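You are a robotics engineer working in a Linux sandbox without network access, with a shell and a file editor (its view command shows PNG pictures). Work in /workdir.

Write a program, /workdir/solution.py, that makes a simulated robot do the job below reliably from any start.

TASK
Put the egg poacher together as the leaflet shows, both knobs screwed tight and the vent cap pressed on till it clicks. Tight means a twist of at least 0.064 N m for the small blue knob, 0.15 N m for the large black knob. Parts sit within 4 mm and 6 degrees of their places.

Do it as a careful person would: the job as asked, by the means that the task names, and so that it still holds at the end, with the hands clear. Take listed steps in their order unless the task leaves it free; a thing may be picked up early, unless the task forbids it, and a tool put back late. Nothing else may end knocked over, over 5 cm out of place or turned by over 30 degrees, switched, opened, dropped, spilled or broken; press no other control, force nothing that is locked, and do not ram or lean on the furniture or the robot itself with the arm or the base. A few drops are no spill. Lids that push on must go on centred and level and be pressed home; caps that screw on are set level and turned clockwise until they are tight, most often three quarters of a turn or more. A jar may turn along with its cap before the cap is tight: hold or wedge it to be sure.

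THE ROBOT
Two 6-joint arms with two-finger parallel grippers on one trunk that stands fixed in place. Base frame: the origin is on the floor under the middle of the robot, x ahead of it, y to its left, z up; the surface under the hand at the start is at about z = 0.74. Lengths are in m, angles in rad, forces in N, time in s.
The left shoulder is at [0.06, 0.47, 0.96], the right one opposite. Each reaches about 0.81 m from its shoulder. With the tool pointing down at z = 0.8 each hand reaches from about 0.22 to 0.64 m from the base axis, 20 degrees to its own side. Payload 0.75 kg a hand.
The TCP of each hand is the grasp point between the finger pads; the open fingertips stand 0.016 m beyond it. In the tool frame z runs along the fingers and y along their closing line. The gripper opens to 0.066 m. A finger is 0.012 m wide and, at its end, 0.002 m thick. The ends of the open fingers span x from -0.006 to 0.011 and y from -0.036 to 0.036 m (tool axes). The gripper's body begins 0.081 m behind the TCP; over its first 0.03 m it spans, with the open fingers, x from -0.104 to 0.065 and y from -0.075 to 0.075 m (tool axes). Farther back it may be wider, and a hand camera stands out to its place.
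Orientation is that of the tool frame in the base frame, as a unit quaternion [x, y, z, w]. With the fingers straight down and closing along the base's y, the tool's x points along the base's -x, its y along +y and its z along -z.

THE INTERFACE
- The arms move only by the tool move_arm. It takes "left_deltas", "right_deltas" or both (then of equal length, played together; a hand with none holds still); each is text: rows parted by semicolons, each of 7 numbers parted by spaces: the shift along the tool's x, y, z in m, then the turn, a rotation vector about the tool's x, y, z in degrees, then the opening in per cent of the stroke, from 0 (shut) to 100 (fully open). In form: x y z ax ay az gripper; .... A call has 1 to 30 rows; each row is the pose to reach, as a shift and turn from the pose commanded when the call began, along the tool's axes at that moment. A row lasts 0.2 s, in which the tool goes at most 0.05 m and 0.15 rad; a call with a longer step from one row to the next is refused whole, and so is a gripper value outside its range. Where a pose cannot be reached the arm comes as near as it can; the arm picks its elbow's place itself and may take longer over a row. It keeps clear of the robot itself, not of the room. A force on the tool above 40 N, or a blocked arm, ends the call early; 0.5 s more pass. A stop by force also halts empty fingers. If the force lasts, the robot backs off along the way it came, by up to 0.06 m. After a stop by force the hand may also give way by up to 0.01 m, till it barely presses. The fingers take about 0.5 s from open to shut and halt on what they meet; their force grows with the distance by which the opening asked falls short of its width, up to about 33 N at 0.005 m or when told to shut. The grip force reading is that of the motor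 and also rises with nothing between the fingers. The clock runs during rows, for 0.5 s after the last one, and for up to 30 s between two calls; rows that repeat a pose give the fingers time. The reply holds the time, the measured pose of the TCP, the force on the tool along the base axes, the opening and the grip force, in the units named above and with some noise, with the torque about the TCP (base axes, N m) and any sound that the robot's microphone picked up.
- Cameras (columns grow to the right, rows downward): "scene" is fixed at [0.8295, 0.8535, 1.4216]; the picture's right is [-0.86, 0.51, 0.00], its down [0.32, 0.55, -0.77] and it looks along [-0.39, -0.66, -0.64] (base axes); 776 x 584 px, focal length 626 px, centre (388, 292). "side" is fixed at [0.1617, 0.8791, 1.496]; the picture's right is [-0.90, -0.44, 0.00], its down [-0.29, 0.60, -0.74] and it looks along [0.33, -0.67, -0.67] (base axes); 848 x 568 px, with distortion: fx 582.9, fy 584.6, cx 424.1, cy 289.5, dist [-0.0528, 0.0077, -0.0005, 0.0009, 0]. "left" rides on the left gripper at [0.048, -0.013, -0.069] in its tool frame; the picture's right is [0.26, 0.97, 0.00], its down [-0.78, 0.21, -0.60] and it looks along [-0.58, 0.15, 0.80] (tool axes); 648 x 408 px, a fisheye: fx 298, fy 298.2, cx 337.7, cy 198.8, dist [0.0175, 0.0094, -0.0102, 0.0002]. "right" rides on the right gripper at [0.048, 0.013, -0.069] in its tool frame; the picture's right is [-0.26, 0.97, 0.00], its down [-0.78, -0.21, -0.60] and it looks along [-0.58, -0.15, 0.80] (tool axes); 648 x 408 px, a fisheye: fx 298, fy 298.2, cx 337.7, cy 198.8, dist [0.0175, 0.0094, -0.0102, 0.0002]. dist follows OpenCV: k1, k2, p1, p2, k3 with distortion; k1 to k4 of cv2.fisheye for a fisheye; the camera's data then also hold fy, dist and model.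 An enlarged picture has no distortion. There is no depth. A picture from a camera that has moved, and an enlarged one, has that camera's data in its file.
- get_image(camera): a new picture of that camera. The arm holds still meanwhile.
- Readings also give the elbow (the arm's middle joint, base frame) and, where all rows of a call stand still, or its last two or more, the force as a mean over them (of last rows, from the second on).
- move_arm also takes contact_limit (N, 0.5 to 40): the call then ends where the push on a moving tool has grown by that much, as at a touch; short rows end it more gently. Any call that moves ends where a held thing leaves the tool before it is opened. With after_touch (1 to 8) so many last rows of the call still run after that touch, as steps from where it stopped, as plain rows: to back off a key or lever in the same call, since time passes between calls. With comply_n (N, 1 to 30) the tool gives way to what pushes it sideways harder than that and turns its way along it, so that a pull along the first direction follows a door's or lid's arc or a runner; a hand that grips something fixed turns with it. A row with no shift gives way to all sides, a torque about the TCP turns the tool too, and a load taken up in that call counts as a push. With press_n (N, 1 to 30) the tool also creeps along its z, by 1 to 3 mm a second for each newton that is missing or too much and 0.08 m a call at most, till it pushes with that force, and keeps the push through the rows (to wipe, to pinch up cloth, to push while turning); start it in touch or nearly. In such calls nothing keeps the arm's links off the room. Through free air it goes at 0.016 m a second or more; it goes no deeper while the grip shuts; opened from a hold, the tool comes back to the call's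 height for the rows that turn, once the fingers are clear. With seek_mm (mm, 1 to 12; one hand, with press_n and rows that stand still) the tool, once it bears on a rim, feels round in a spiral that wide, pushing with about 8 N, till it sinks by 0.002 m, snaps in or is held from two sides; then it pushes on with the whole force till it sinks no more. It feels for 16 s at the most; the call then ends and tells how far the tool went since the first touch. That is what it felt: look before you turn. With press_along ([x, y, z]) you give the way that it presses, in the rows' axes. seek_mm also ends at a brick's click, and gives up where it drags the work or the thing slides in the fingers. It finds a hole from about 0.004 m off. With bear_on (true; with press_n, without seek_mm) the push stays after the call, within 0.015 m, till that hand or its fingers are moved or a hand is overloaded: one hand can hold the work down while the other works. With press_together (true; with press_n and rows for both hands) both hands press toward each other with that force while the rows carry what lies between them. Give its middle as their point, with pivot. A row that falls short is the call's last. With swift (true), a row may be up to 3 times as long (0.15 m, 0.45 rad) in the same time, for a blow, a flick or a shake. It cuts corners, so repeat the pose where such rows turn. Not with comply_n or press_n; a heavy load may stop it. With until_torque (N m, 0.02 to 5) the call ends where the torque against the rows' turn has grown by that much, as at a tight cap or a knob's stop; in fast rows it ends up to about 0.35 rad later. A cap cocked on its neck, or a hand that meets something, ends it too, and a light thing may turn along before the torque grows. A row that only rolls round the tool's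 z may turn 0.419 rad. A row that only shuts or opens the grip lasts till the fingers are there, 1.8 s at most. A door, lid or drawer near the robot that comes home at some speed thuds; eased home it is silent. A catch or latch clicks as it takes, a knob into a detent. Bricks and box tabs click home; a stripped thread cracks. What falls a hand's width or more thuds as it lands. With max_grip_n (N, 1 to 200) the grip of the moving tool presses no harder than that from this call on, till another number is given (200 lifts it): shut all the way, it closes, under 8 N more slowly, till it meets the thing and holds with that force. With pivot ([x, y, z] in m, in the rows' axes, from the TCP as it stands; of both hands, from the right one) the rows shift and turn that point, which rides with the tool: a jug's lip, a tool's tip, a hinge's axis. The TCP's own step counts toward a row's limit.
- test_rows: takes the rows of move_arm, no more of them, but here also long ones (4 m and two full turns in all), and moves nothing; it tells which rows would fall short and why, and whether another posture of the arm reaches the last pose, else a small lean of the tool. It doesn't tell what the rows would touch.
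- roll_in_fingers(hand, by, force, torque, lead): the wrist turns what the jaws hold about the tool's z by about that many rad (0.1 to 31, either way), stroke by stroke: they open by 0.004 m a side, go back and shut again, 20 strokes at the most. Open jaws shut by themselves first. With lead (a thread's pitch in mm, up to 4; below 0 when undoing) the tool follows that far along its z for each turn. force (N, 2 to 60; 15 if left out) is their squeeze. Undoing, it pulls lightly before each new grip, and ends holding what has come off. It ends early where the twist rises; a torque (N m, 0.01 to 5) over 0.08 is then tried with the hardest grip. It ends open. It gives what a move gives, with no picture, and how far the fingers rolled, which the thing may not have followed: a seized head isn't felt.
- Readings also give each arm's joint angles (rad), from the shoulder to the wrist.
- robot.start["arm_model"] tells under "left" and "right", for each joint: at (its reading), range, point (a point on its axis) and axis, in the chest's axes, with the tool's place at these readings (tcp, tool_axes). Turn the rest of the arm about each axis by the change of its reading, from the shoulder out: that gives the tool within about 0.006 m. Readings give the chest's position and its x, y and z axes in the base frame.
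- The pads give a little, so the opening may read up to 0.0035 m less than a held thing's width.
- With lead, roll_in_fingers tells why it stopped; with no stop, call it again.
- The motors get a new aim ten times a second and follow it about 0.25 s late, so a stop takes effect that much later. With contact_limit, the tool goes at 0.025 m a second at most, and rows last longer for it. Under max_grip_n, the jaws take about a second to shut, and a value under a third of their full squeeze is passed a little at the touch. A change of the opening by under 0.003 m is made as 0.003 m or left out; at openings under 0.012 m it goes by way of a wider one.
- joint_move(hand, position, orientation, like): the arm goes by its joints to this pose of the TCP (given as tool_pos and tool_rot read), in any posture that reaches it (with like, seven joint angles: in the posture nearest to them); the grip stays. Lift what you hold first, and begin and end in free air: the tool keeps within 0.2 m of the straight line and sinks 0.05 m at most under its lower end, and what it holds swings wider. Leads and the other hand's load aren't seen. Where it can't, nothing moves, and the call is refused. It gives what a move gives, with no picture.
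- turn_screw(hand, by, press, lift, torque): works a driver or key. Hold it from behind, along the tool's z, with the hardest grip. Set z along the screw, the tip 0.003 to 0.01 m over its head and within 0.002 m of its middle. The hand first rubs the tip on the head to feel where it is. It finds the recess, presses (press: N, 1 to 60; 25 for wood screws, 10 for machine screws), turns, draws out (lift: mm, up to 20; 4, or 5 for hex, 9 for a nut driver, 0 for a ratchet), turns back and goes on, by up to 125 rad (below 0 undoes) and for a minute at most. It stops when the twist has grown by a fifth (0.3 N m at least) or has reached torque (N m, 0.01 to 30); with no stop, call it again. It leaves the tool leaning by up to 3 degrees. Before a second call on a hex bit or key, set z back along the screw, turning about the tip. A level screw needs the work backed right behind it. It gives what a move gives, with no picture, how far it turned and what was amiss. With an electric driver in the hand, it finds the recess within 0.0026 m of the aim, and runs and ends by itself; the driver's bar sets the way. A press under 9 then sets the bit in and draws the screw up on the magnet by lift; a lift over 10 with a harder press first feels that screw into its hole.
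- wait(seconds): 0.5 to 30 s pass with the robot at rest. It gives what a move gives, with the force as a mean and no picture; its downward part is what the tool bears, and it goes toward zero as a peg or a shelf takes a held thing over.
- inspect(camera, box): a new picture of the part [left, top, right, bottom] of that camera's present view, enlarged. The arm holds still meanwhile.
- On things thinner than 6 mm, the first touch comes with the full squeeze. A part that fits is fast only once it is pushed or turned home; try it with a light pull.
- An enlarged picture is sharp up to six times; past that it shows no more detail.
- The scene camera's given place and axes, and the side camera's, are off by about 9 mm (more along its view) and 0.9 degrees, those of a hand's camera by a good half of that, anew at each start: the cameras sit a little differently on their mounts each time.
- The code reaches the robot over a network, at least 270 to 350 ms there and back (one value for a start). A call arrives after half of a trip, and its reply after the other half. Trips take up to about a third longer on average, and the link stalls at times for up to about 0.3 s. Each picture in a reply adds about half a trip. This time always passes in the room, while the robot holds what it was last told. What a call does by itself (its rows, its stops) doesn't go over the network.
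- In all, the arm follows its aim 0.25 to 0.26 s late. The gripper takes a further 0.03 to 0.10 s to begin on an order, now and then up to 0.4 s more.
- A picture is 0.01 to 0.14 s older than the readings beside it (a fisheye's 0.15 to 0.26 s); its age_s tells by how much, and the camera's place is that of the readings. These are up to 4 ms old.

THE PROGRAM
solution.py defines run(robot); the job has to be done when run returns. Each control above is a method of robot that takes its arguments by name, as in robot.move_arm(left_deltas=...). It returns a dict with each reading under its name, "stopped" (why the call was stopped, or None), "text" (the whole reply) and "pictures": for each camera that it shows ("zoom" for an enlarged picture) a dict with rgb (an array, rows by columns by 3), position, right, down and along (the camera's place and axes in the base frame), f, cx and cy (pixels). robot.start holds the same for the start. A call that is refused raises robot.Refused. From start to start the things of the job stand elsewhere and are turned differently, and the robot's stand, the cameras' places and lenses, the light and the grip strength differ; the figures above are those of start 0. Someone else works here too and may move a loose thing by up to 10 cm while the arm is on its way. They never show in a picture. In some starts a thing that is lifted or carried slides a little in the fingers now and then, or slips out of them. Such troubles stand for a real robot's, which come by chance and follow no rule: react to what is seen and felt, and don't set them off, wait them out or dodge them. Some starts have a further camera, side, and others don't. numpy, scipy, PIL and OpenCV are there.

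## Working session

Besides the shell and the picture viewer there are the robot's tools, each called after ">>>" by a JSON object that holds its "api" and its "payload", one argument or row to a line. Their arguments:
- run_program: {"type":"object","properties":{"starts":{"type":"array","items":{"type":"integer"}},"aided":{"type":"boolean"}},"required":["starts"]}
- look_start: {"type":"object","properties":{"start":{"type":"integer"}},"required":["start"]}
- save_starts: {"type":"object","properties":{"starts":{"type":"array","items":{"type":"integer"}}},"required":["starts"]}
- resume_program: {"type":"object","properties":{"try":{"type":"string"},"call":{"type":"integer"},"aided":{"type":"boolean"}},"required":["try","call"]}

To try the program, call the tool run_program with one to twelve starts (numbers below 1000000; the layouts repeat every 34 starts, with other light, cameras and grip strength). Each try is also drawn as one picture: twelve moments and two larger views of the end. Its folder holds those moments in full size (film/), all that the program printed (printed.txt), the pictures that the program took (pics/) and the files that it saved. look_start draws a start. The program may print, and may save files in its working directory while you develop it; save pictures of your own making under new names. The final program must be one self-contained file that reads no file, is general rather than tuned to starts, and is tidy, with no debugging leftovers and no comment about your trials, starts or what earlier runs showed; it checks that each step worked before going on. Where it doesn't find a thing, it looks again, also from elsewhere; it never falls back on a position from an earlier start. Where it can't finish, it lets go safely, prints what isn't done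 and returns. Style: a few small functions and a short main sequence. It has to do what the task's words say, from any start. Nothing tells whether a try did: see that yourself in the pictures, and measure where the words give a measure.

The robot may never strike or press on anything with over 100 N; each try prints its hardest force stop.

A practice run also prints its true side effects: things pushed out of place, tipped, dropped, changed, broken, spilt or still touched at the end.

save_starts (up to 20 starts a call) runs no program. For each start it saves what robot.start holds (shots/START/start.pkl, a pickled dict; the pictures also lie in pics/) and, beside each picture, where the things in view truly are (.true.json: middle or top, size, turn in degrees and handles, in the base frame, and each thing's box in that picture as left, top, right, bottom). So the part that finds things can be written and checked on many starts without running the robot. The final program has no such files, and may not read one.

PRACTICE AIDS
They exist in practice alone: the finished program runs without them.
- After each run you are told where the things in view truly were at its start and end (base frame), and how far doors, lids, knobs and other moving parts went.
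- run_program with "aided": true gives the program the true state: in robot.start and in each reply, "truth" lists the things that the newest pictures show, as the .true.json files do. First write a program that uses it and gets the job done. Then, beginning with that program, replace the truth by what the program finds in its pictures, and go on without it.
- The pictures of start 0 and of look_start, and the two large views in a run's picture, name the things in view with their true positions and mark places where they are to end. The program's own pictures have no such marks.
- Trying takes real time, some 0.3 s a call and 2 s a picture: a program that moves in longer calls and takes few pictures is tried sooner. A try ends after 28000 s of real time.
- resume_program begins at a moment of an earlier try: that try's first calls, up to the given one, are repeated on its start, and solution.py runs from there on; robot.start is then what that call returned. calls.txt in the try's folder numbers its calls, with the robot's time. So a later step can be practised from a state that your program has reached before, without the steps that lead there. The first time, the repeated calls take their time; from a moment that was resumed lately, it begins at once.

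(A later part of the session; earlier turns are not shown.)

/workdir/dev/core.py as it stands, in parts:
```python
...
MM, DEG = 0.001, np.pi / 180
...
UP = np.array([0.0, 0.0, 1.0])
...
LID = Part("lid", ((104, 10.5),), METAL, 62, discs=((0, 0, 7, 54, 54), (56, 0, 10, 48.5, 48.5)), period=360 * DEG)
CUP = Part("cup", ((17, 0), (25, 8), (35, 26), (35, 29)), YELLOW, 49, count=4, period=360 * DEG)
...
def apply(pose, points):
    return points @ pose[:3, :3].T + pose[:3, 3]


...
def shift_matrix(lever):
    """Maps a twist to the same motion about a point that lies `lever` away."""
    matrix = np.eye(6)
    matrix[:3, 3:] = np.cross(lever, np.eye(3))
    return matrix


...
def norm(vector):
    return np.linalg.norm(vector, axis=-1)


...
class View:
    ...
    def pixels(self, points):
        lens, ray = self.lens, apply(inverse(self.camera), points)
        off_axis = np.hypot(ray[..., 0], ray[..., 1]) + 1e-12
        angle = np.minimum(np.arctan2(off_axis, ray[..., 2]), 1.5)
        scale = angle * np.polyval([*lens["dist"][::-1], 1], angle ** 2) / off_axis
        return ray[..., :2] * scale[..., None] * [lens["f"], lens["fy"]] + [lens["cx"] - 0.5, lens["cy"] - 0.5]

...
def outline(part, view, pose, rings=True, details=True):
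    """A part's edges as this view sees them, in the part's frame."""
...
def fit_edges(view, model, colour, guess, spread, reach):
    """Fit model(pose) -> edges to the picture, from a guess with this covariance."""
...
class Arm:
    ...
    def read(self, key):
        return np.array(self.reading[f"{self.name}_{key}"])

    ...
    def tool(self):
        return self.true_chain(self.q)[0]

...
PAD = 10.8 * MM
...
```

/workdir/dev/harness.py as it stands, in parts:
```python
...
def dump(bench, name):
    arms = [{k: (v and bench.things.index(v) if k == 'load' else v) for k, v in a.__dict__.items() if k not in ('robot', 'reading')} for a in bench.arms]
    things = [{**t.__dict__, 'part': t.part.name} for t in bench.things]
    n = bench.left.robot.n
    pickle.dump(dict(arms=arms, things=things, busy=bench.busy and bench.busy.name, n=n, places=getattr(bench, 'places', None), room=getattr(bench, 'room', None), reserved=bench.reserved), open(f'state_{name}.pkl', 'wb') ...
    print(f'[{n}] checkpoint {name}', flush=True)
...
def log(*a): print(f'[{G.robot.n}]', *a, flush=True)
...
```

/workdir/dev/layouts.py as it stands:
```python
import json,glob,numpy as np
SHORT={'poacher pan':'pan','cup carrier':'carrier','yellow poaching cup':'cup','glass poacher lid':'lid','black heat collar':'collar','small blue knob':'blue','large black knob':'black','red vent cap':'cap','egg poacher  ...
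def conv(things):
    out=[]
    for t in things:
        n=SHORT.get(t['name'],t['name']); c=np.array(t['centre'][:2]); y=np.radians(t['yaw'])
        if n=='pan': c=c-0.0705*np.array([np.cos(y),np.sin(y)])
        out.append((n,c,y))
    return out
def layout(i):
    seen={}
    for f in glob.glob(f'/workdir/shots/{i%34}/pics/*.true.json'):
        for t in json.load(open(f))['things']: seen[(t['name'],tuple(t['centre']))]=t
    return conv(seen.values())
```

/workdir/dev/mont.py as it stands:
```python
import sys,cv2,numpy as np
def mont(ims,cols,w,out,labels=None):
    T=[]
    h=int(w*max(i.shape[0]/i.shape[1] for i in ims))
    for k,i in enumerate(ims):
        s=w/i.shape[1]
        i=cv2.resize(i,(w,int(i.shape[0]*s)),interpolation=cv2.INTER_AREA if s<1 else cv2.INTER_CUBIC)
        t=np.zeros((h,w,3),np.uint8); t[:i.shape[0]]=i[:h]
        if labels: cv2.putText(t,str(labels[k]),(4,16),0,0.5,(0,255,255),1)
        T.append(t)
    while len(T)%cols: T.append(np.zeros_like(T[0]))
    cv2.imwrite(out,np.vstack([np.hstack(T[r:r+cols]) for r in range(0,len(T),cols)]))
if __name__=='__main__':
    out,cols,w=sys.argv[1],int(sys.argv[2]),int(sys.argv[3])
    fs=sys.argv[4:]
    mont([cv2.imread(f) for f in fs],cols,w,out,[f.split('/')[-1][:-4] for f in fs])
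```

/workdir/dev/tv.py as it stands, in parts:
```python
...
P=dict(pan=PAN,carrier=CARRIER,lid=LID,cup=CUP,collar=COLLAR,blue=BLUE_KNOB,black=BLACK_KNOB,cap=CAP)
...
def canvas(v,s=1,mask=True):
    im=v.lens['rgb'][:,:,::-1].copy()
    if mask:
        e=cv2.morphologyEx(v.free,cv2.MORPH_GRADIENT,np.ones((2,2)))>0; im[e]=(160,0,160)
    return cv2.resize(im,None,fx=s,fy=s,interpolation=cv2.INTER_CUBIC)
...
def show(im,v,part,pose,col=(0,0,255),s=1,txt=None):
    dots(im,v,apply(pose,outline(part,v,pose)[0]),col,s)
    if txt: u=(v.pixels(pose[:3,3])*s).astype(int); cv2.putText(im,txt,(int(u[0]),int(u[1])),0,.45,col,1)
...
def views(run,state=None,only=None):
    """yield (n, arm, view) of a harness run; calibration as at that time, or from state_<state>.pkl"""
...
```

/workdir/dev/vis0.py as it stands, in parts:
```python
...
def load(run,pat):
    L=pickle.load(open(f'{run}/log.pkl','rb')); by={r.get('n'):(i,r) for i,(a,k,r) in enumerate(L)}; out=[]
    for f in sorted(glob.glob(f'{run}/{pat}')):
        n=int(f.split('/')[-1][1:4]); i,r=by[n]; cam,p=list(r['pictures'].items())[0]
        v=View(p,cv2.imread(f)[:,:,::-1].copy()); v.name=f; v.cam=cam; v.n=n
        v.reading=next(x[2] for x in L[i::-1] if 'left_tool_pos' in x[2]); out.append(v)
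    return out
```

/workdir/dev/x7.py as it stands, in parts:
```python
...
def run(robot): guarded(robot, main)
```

View /tmp/m.png

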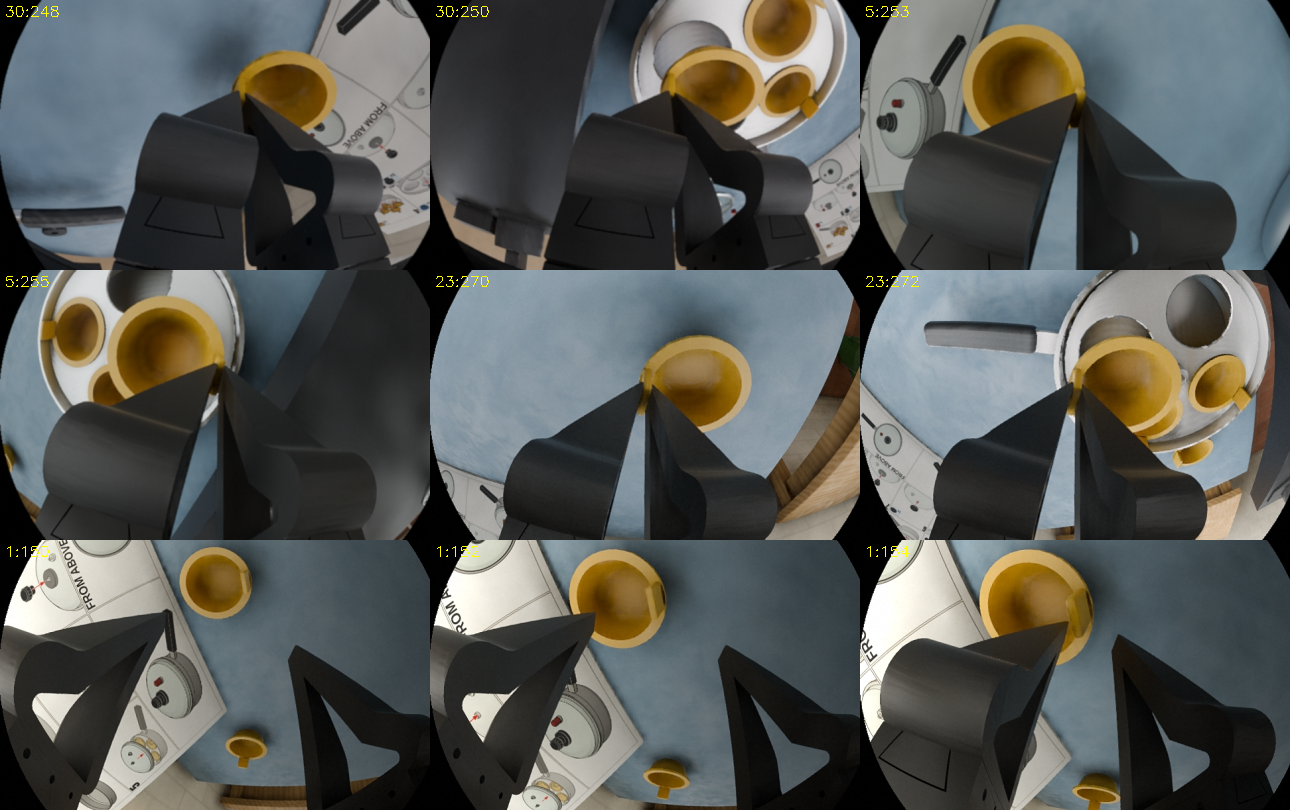

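```bash
cd /workdir; export OMP_NUM_THREADS=1; cat > dev/cache17.py <<'E'
"""Cache views of runs with truth and load notes."""
import sys; sys.path.insert(0,'/workdir/dev')
from tv import *
from layouts import SHORT as LONG
HALF = dict(pan=31, carrier=11.25, lid=31, cup=24.5, collar=4, blue=10.5, black=14.5, cap=8.5)
def truths(v):
    out=[]
    for t in v.truth or []:
        if LONG.get(t['name']) in P:
            n,c,y=conv([t])[0]; out.append((n,np.r_[c,t['centre'][2]-HALF[n]*MM],y,t['tilt']))
    return out
def records(run,only=None):
    L=pickle.load(open(f'{run}/log.pkl','rb')); loads={}; last=None
    for name,k,r in L:
        if name=='note' and 'view' in k: last=k['view']
        if name=='note' and 'load' in k: loads[last]=(k['load'],k['held'])
    for n,a,v in views(run,only=only):
        v.n,v.run,v.load,v.true,v.arm=n,run[5:],loads.get(n),truths(v),a.name
        yield v
BY={p.name:p for p in P.values()}; KEY={p:k for k,p in P.items()}
E
cat > /tmp/d.py <<'E'
import sys; sys.path.insert(0,'/workdir/dev')
from cache17 import *
R=[v for run in sorted(glob.glob('runs/017_*')) for v in records(run) if v.load]
for v in R: v.rgb=v.rgb.astype(np.float16)
pickle.dump(R,open('/tmp/loads.pkl','wb')); print(len(R))
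E
time python3 /tmp/d.py; ls -la /tmp/loads.pkl; free -g | head -2
cd runs/006_start8; python3 ../../dev/mont.py /tmp/m.png 4 320 z008* z009* z016* z017* ../006_start13/z*black.png ../006_start2/z*black.png
```

```text
166
-rw-r--r-- 1 agent agent 439565511 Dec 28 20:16 /tmp/loads.pkl
               total        used        free      shared  buff/cache   available
Mem:               3           0           2           0           0           3
real	0m18.838s
user	0m16.044s
sys	0m1.805s
```

View /tmp/m.png

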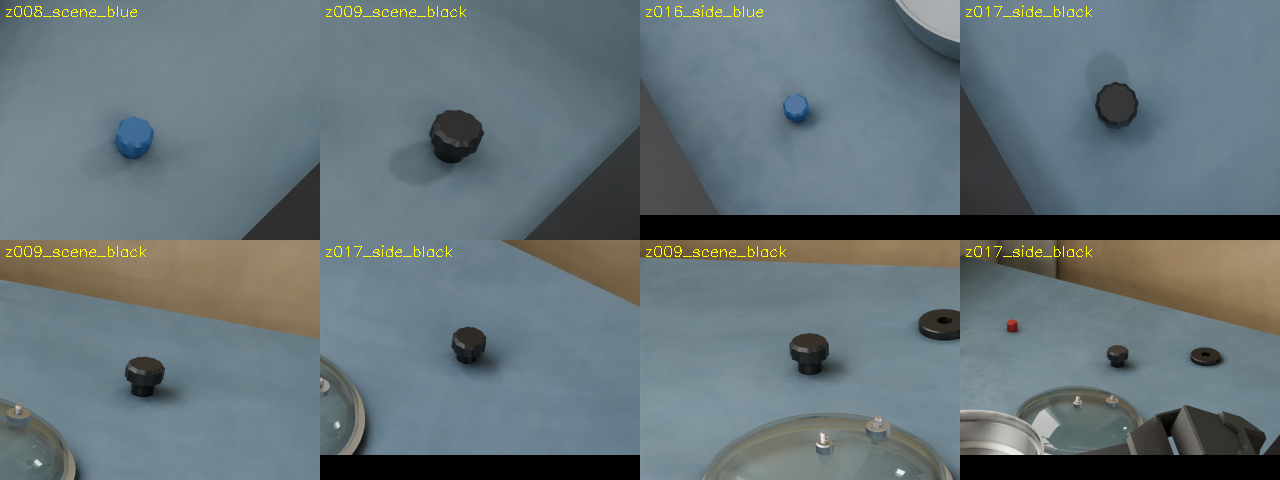

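```bash
cd /workdir; export OMP_NUM_THREADS=1; python3 - <<'E'
import cv2,numpy as np
im=cv2.imread('runs/006_start8/z017_side_black.png'); h,w=im.shape[:2]
g=im.mean(2)<75; n,l,st,c=cv2.connectedComponentsWithStats(g.astype(np.uint8))
k=min(range(1,n),key=lambda k:np.hypot(*(c[k]-[w/2,h/2]))-st[k,4]**.5); x,y=c[k].astype(int)
cv2.imwrite('/tmp/m.png',cv2.resize(np.clip(im[y-80:y+80,x-80:x+80]*2.0,0,255).astype(np.uint8),None,fx=2.5,fy=2.5,interpolation=cv2.INTER_CUBIC))
E
cat > /tmp/e.py <<'E'
import sys; sys.path.insert(0,'/workdir/dev')
from cache17 import *
R=pickle.load(open('/tmp/loads.pkl','rb'))
def spread_of(v,part,pose,mode):
    if mode==0:
        tilt=.15 if part is CUP else .04
        return np.diag([2.5*MM,2.5*MM,1.5*MM,tilt,tilt,.1])**2
    own=np.diag([2.5*MM,0.8*MM,2.5*MM,0.03,0.15 if part is CUP else .06,0.05])
    m=shift_matrix(pose[:3,3]-apply(v.tool,PAD*UP))@np.kron(np.eye(2),v.tool[:3,:3])@own
    return m@m.T
for v in R:
    v.rgb=v.rgb.astype(np.float32); part=BY[v.load[0]]; g=v.tool@v.load[1]; o=[]; ms=[]
    t=min([t for t in v.true if t[0]==KEY[part]],key=lambda t:norm(t[1]-g[:3,3]))
    for mode,reach in((0,18),(1,18),(1,36)):
        f=fit_edges(v,lambda p:outline(part,v,p),part.colour,g,spread_of(v,part,g,mode),reach); ms.append(f.match)
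        o.append('m %.2f %s tilt %2.0f'%(f.match,np.array2string((f.pose[:3,3]-t[1])*1000,formatter={'all':lambda x:'%5.1f'%x}),np.degrees(np.arccos(f.pose[2,2]))))
    if np.ptp(ms)>.08 or part is LID or (part is CUP and max(ms)<.7): print(v.run[4:],v.n,part.name[:5],'op %.0f'%(v.opening*1000),'true tilt',t[3],' | '.join(o))
    v.rgb=None
E
python3 /tmp/e.py
```

```text
start1 161 cup op 8 true tilt 0 m 0.87 [ -3.1  -3.0  -0.1] tilt  0 | m 0.79 [ -3.4  -2.6   0.3] tilt  1 | m 0.81 [ -4.0  -2.5   0.9] tilt  1
start1 184 cup op 3 true tilt 1 m 0.63 [ -2.7  -3.8   0.2] tilt  1 | m 0.63 [ -2.5  -3.8   0.0] tilt  1 | m 0.64 [ -2.5  -3.8   0.0] tilt  1
start1 207 cup op 3 true tilt 1 m 0.49 [ -3.0  -4.1   0.2] tilt  1 | m 0.49 [ -2.8  -4.1  -0.1] tilt  1 | m 0.50 [ -2.7  -4.2  -0.1] tilt  1
start1 256 cup op 3 true tilt 1 m 0.76 [ -1.0  -2.0   1.7] tilt  2 | m 0.87 [ -1.3  -3.0   0.5] tilt  0 | m 0.87 [ -1.3  -3.0   0.5] tilt  0
start10 56 lid op 14 true tilt 0 m 0.22 [  5.8  -1.3  -0.4] tilt  2 | m 0.26 [  5.6  -1.1  -0.4] tilt  2 | m 0.34 [  8.2  -0.5   0.1] tilt  1
start10 75 lid op 14 true tilt 1 m 0.35 [  8.6  -0.7   1.0] tilt  1 | m 0.34 [  8.5  -0.6   1.0] tilt  1 | m 0.34 [  8.5  -0.6   1.0] tilt  1
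start13 54 lid op 14 true tilt 1 m 0.32 [ -3.0   1.7   1.3] tilt  1 | m 0.32 [ -2.9   1.8   1.2] tilt  1 | m 0.36 [  1.3   2.8  -5.3] tilt  1
start13 56 lid op 14 true tilt 1 m 0.40 [ -5.7   3.1  -2.6] tilt  2 | m 0.46 [ -6.5   1.0  -2.6] tilt  2 | m 0.31 [ -5.1   2.4  -0.3] tilt  1
start13 60 lid op 14 true tilt 4 m 0.32 [ -6.8   2.5  -2.9] tilt  4 | m 0.34 [ -6.3   0.4  -7.5] tilt  1 | m 0.32 [ -8.5   3.7  -2.4] tilt  2
start13 68 lid op 14 true tilt 3 m 0.25 [ -2.5   4.5   0.2] tilt  4 | m 0.36 [  0.9   5.5  -5.1] tilt  4 | m 0.37 [  1.1   5.5  -5.2] tilt  4
start13 92 lid op 14 true tilt 1 m 0.28 [ -4.0   1.9   1.0] tilt  2 | m 0.32 [ -1.1   1.1  -2.9] tilt  1 | m 0.26 [ -4.2   2.0   1.0] tilt  1
start13 94 lid op 14 true tilt 1 m 0.46 [ -0.5   1.9   0.5] tilt  3 | m 0.48 [ -5.8   1.6  -1.9] tilt  2 | m 0.47 [ -5.8   1.6  -1.8] tilt  2
start13 99 lid op 14 true tilt 4 m 0.41 [  0.5   1.9   0.3] tilt  0 | m 0.41 [  0.5   1.9   0.2] tilt  0 | m 0.38 [  0.5   2.0   0.2] tilt  0
start13 108 lid op 14 true tilt 4 m 0.24 [ -5.9  10.6   0.8] tilt  2 | m 0.29 [ -3.7  10.2  -1.3] tilt  4 | m 0.25 [ -3.5  10.3  -1.3] tilt  4
start16 173 cup op 3 true tilt 3 m 0.56 [  5.7  -1.0   2.0] tilt  5 | m 0.56 [  5.6  -0.6   2.2] tilt  5 | m 0.51 [  5.7  -0.7   2.2] tilt  5
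start16 178 cup op 3 true tilt 4 m 0.56 [  2.2  -1.0   1.5] tilt  1 | m 0.58 [  2.5  -1.3   1.3] tilt  1 | m 0.56 [  2.5  -1.3   1.3] tilt  1
start16 204 cup op 8 true tilt 8 m 0.20 [  2.2  -8.1   9.3] tilt 17 | m 0.20 [  1.1  -8.5   9.5] tilt 17 | m 0.09 [ -2.1 -10.2   7.9] tilt 18
start16 206 cup op 8 true tilt 11 m 0.18 [  0.4  -3.0   7.2] tilt  2 | m 0.12 [ -0.7  -3.4   7.2] tilt  1 | m 0.08 [ -4.5  -5.1   7.0] tilt 10
start16 227 cup op 3 true tilt 2 m 0.60 [  3.7  -1.9   1.7] tilt  1 | m 0.58 [  4.5  -0.7   3.1] tilt  4 | m 0.60 [  3.6  -1.9   1.6] tilt  1
start16 362 blue  op 20 true tilt 26 m 0.03 [  7.3  -3.5 -10.3] tilt  2 | m 0.19 [  3.6  -7.6  -6.7] tilt  3 | m 0.32 [  3.9  -6.2  -4.4] tilt  3
start2 85 lid op 14 true tilt 1 m 0.44 [ -4.8  -0.7  -1.7] tilt  2 | m 0.42 [ -5.1  -0.5  -1.6] tilt  2 | m 0.42 [ -5.0  -0.5  -1.6] tilt  2
start2 87 lid op 14 true tilt 2 m 0.41 [ -3.0  -0.7  -1.8] tilt  2 | m 0.42 [ -3.0  -0.7  -1.9] tilt  2 | m 0.40 [ -3.1  -0.7  -1.8] tilt  2
start2 92 lid op 14 true tilt 1 m 0.33 [ -4.3  -1.6  -2.1] tilt  1 | m 0.33 [ -4.1  -1.6  -2.1] tilt  1 | m 0.25 [ -3.8  -1.9  -3.5] tilt  2
start23 270 cup op 3 true tilt 2 m 0.52 [ -9.0   1.1   1.6] tilt  4 | m 0.83 [ -7.9   3.0  -1.0] tilt  2 | m 0.82 [ -7.9   3.0  -1.0] tilt  2
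start23 272 cup op 3 true tilt 1 m 0.47 [ -2.9   0.8   4.6] tilt  4 | m 0.26 [ -5.9  -4.5   2.6] tilt  8 | m 0.26 [ -5.9  -4.5   2.7] tilt  8
start23 277 cup op 3 true tilt 3 m 0.55 [ -4.9  -0.1   3.8] tilt  3 | m 0.54 [ -4.8  -0.1   3.8] tilt  3 | m 0.55 [ -4.8  -0.1   3.8] tilt  3
start27 189 cup op 3 true tilt 2 m 0.62 [  5.3   3.3   2.0] tilt  2 | m 0.60 [  5.1   3.3   2.1] tilt  2 | m 0.32 [  6.2  -1.4  -0.2] tilt 10
start27 215 cup op 3 true tilt 2 m 0.63 [  5.0   3.3   1.7] tilt  2 | m 0.60 [  4.3   5.4   2.7] tilt  4 | m 0.63 [  4.6   4.3   2.2] tilt  2
start30 204 cup op 3 true tilt 13 m 0.91 [  3.7   0.4   1.8] tilt 11 | m 0.57 [  4.3   1.7   2.7] tilt 13 | m 0.57 [  4.3   1.7   2.7] tilt 13
start30 227 cup op 3 true tilt 4 m 0.69 [  3.3   4.5   0.3] tilt  5 | m 0.68 [  3.1   4.7   0.4] tilt  5 | m 0.68 [  3.1   4.7   0.4] tilt  5
start30 248 cup op 3 true tilt 30 m 0.43 [  9.6   3.5   6.4] tilt 26 | m 0.55 [ 10.3   2.8   6.1] tilt 27 | m 0.53 [ 10.3   3.3   6.1] tilt 27
start30 250 cup op 3 true tilt 7 m 0.38 [ -2.9   4.4   7.9] tilt  3 | m 0.47 [ -0.4   4.7   5.3] tilt  4 | m 0.47 [ -0.4   4.7   5.3] tilt  4
start30 252 cup op 3 true tilt 9 m 0.33 [ -0.2   6.0   7.8] tilt  4 | m 0.33 [ -0.3   6.4   8.1] tilt  3 | m 0.33 [ -0.3   6.4   8.1] tilt  3
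start30 276 cup op 3 true tilt 2 m 0.49 [  3.4   3.3  -0.0] tilt  2 | m 0.49 [  3.6   3.3  -0.2] tilt  2 | m 0.49 [  3.6   3.3  -0.2] tilt  2
start5 177 cup op 6 true tilt 3 m 0.71 [ -4.9  -0.9  -1.2] tilt  3 | m 0.63 [ -4.9  -0.7  -1.1] tilt  3 | m 0.62 [ -4.9  -0.7  -1.2] tilt  3
start5 199 cup op 3 true tilt 3 m 0.58 [ -2.1  -1.7   1.4] tilt  3 | m 0.57 [ -2.1  -1.8   1.4] tilt  3 | m 0.57 [ -2.1  -1.8   1.4] tilt  3
start5 201 cup op 3 true tilt 3 m 0.71 [ -3.5  -4.0   1.7] tilt  5 | m 0.83 [ -3.9  -2.6  -0.3] tilt  4 | m 0.83 [ -3.9  -2.6  -0.3] tilt  4
start5 222 cup op 3 true tilt 2 m 0.55 [ -3.1  -1.6   1.3] tilt  2 | m 0.55 [ -2.7  -1.6   0.9] tilt  2 | m 0.55 [ -2.7  -1.6   0.9] tilt  2
start5 257 cup op 3 true tilt 6 m 0.66 [ -5.6  -1.7   2.0] tilt  1 | m 0.57 [ -6.0  -1.5   2.3] tilt  0 | m 0.57 [ -6.0  -1.5   2.3] tilt  0
```

View /tmp/m.png

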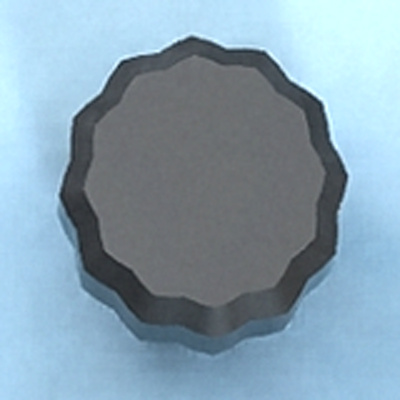

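```bash
cd /workdir; export OMP_NUM_THREADS=1; cat > /tmp/e2.py <<'E'
import sys; sys.path.insert(0,'/workdir/dev')
from cache17 import *
exec(open('/tmp/e.py').read().split('for v in R')[0])
W={('start23',277),('start30',248),('start30',252),('start5',222),('start16',178),('start16',204),('start13',99),('start13',54),('start2',92)}
ims=[];lab=[]
for v in R:
    if (v.run[4:],v.n) not in W: continue
    v.rgb=v.rgb.astype(np.float32); part=BY[v.load[0]]; g=v.tool@v.load[1]
    f=fit_edges(v,lambda p:outline(part,v,p),part.colour,g,spread_of(v,part,g,1),18)
    s=1 if part is LID else 2
    im=canvas(v,s,False); show(im,v,part,f.pose,s=s); 
    if part is not LID:
        u=(v.pixels(apply(f.pose,0.027*UP))*2).astype(int); im=np.pad(im,((300,300),(400,400),(0,0)))[u[1]+300-170:u[1]+300+170,u[0]+400-270:u[0]+400+270]
    ims.append(im); lab.append(f'{v.run[4:]}:{v.n} {f.match:.2f}')
mont(ims,3,520,'/tmp/m.png',lab)
E
python3 /tmp/e2.py
```

```text
(no output)
```

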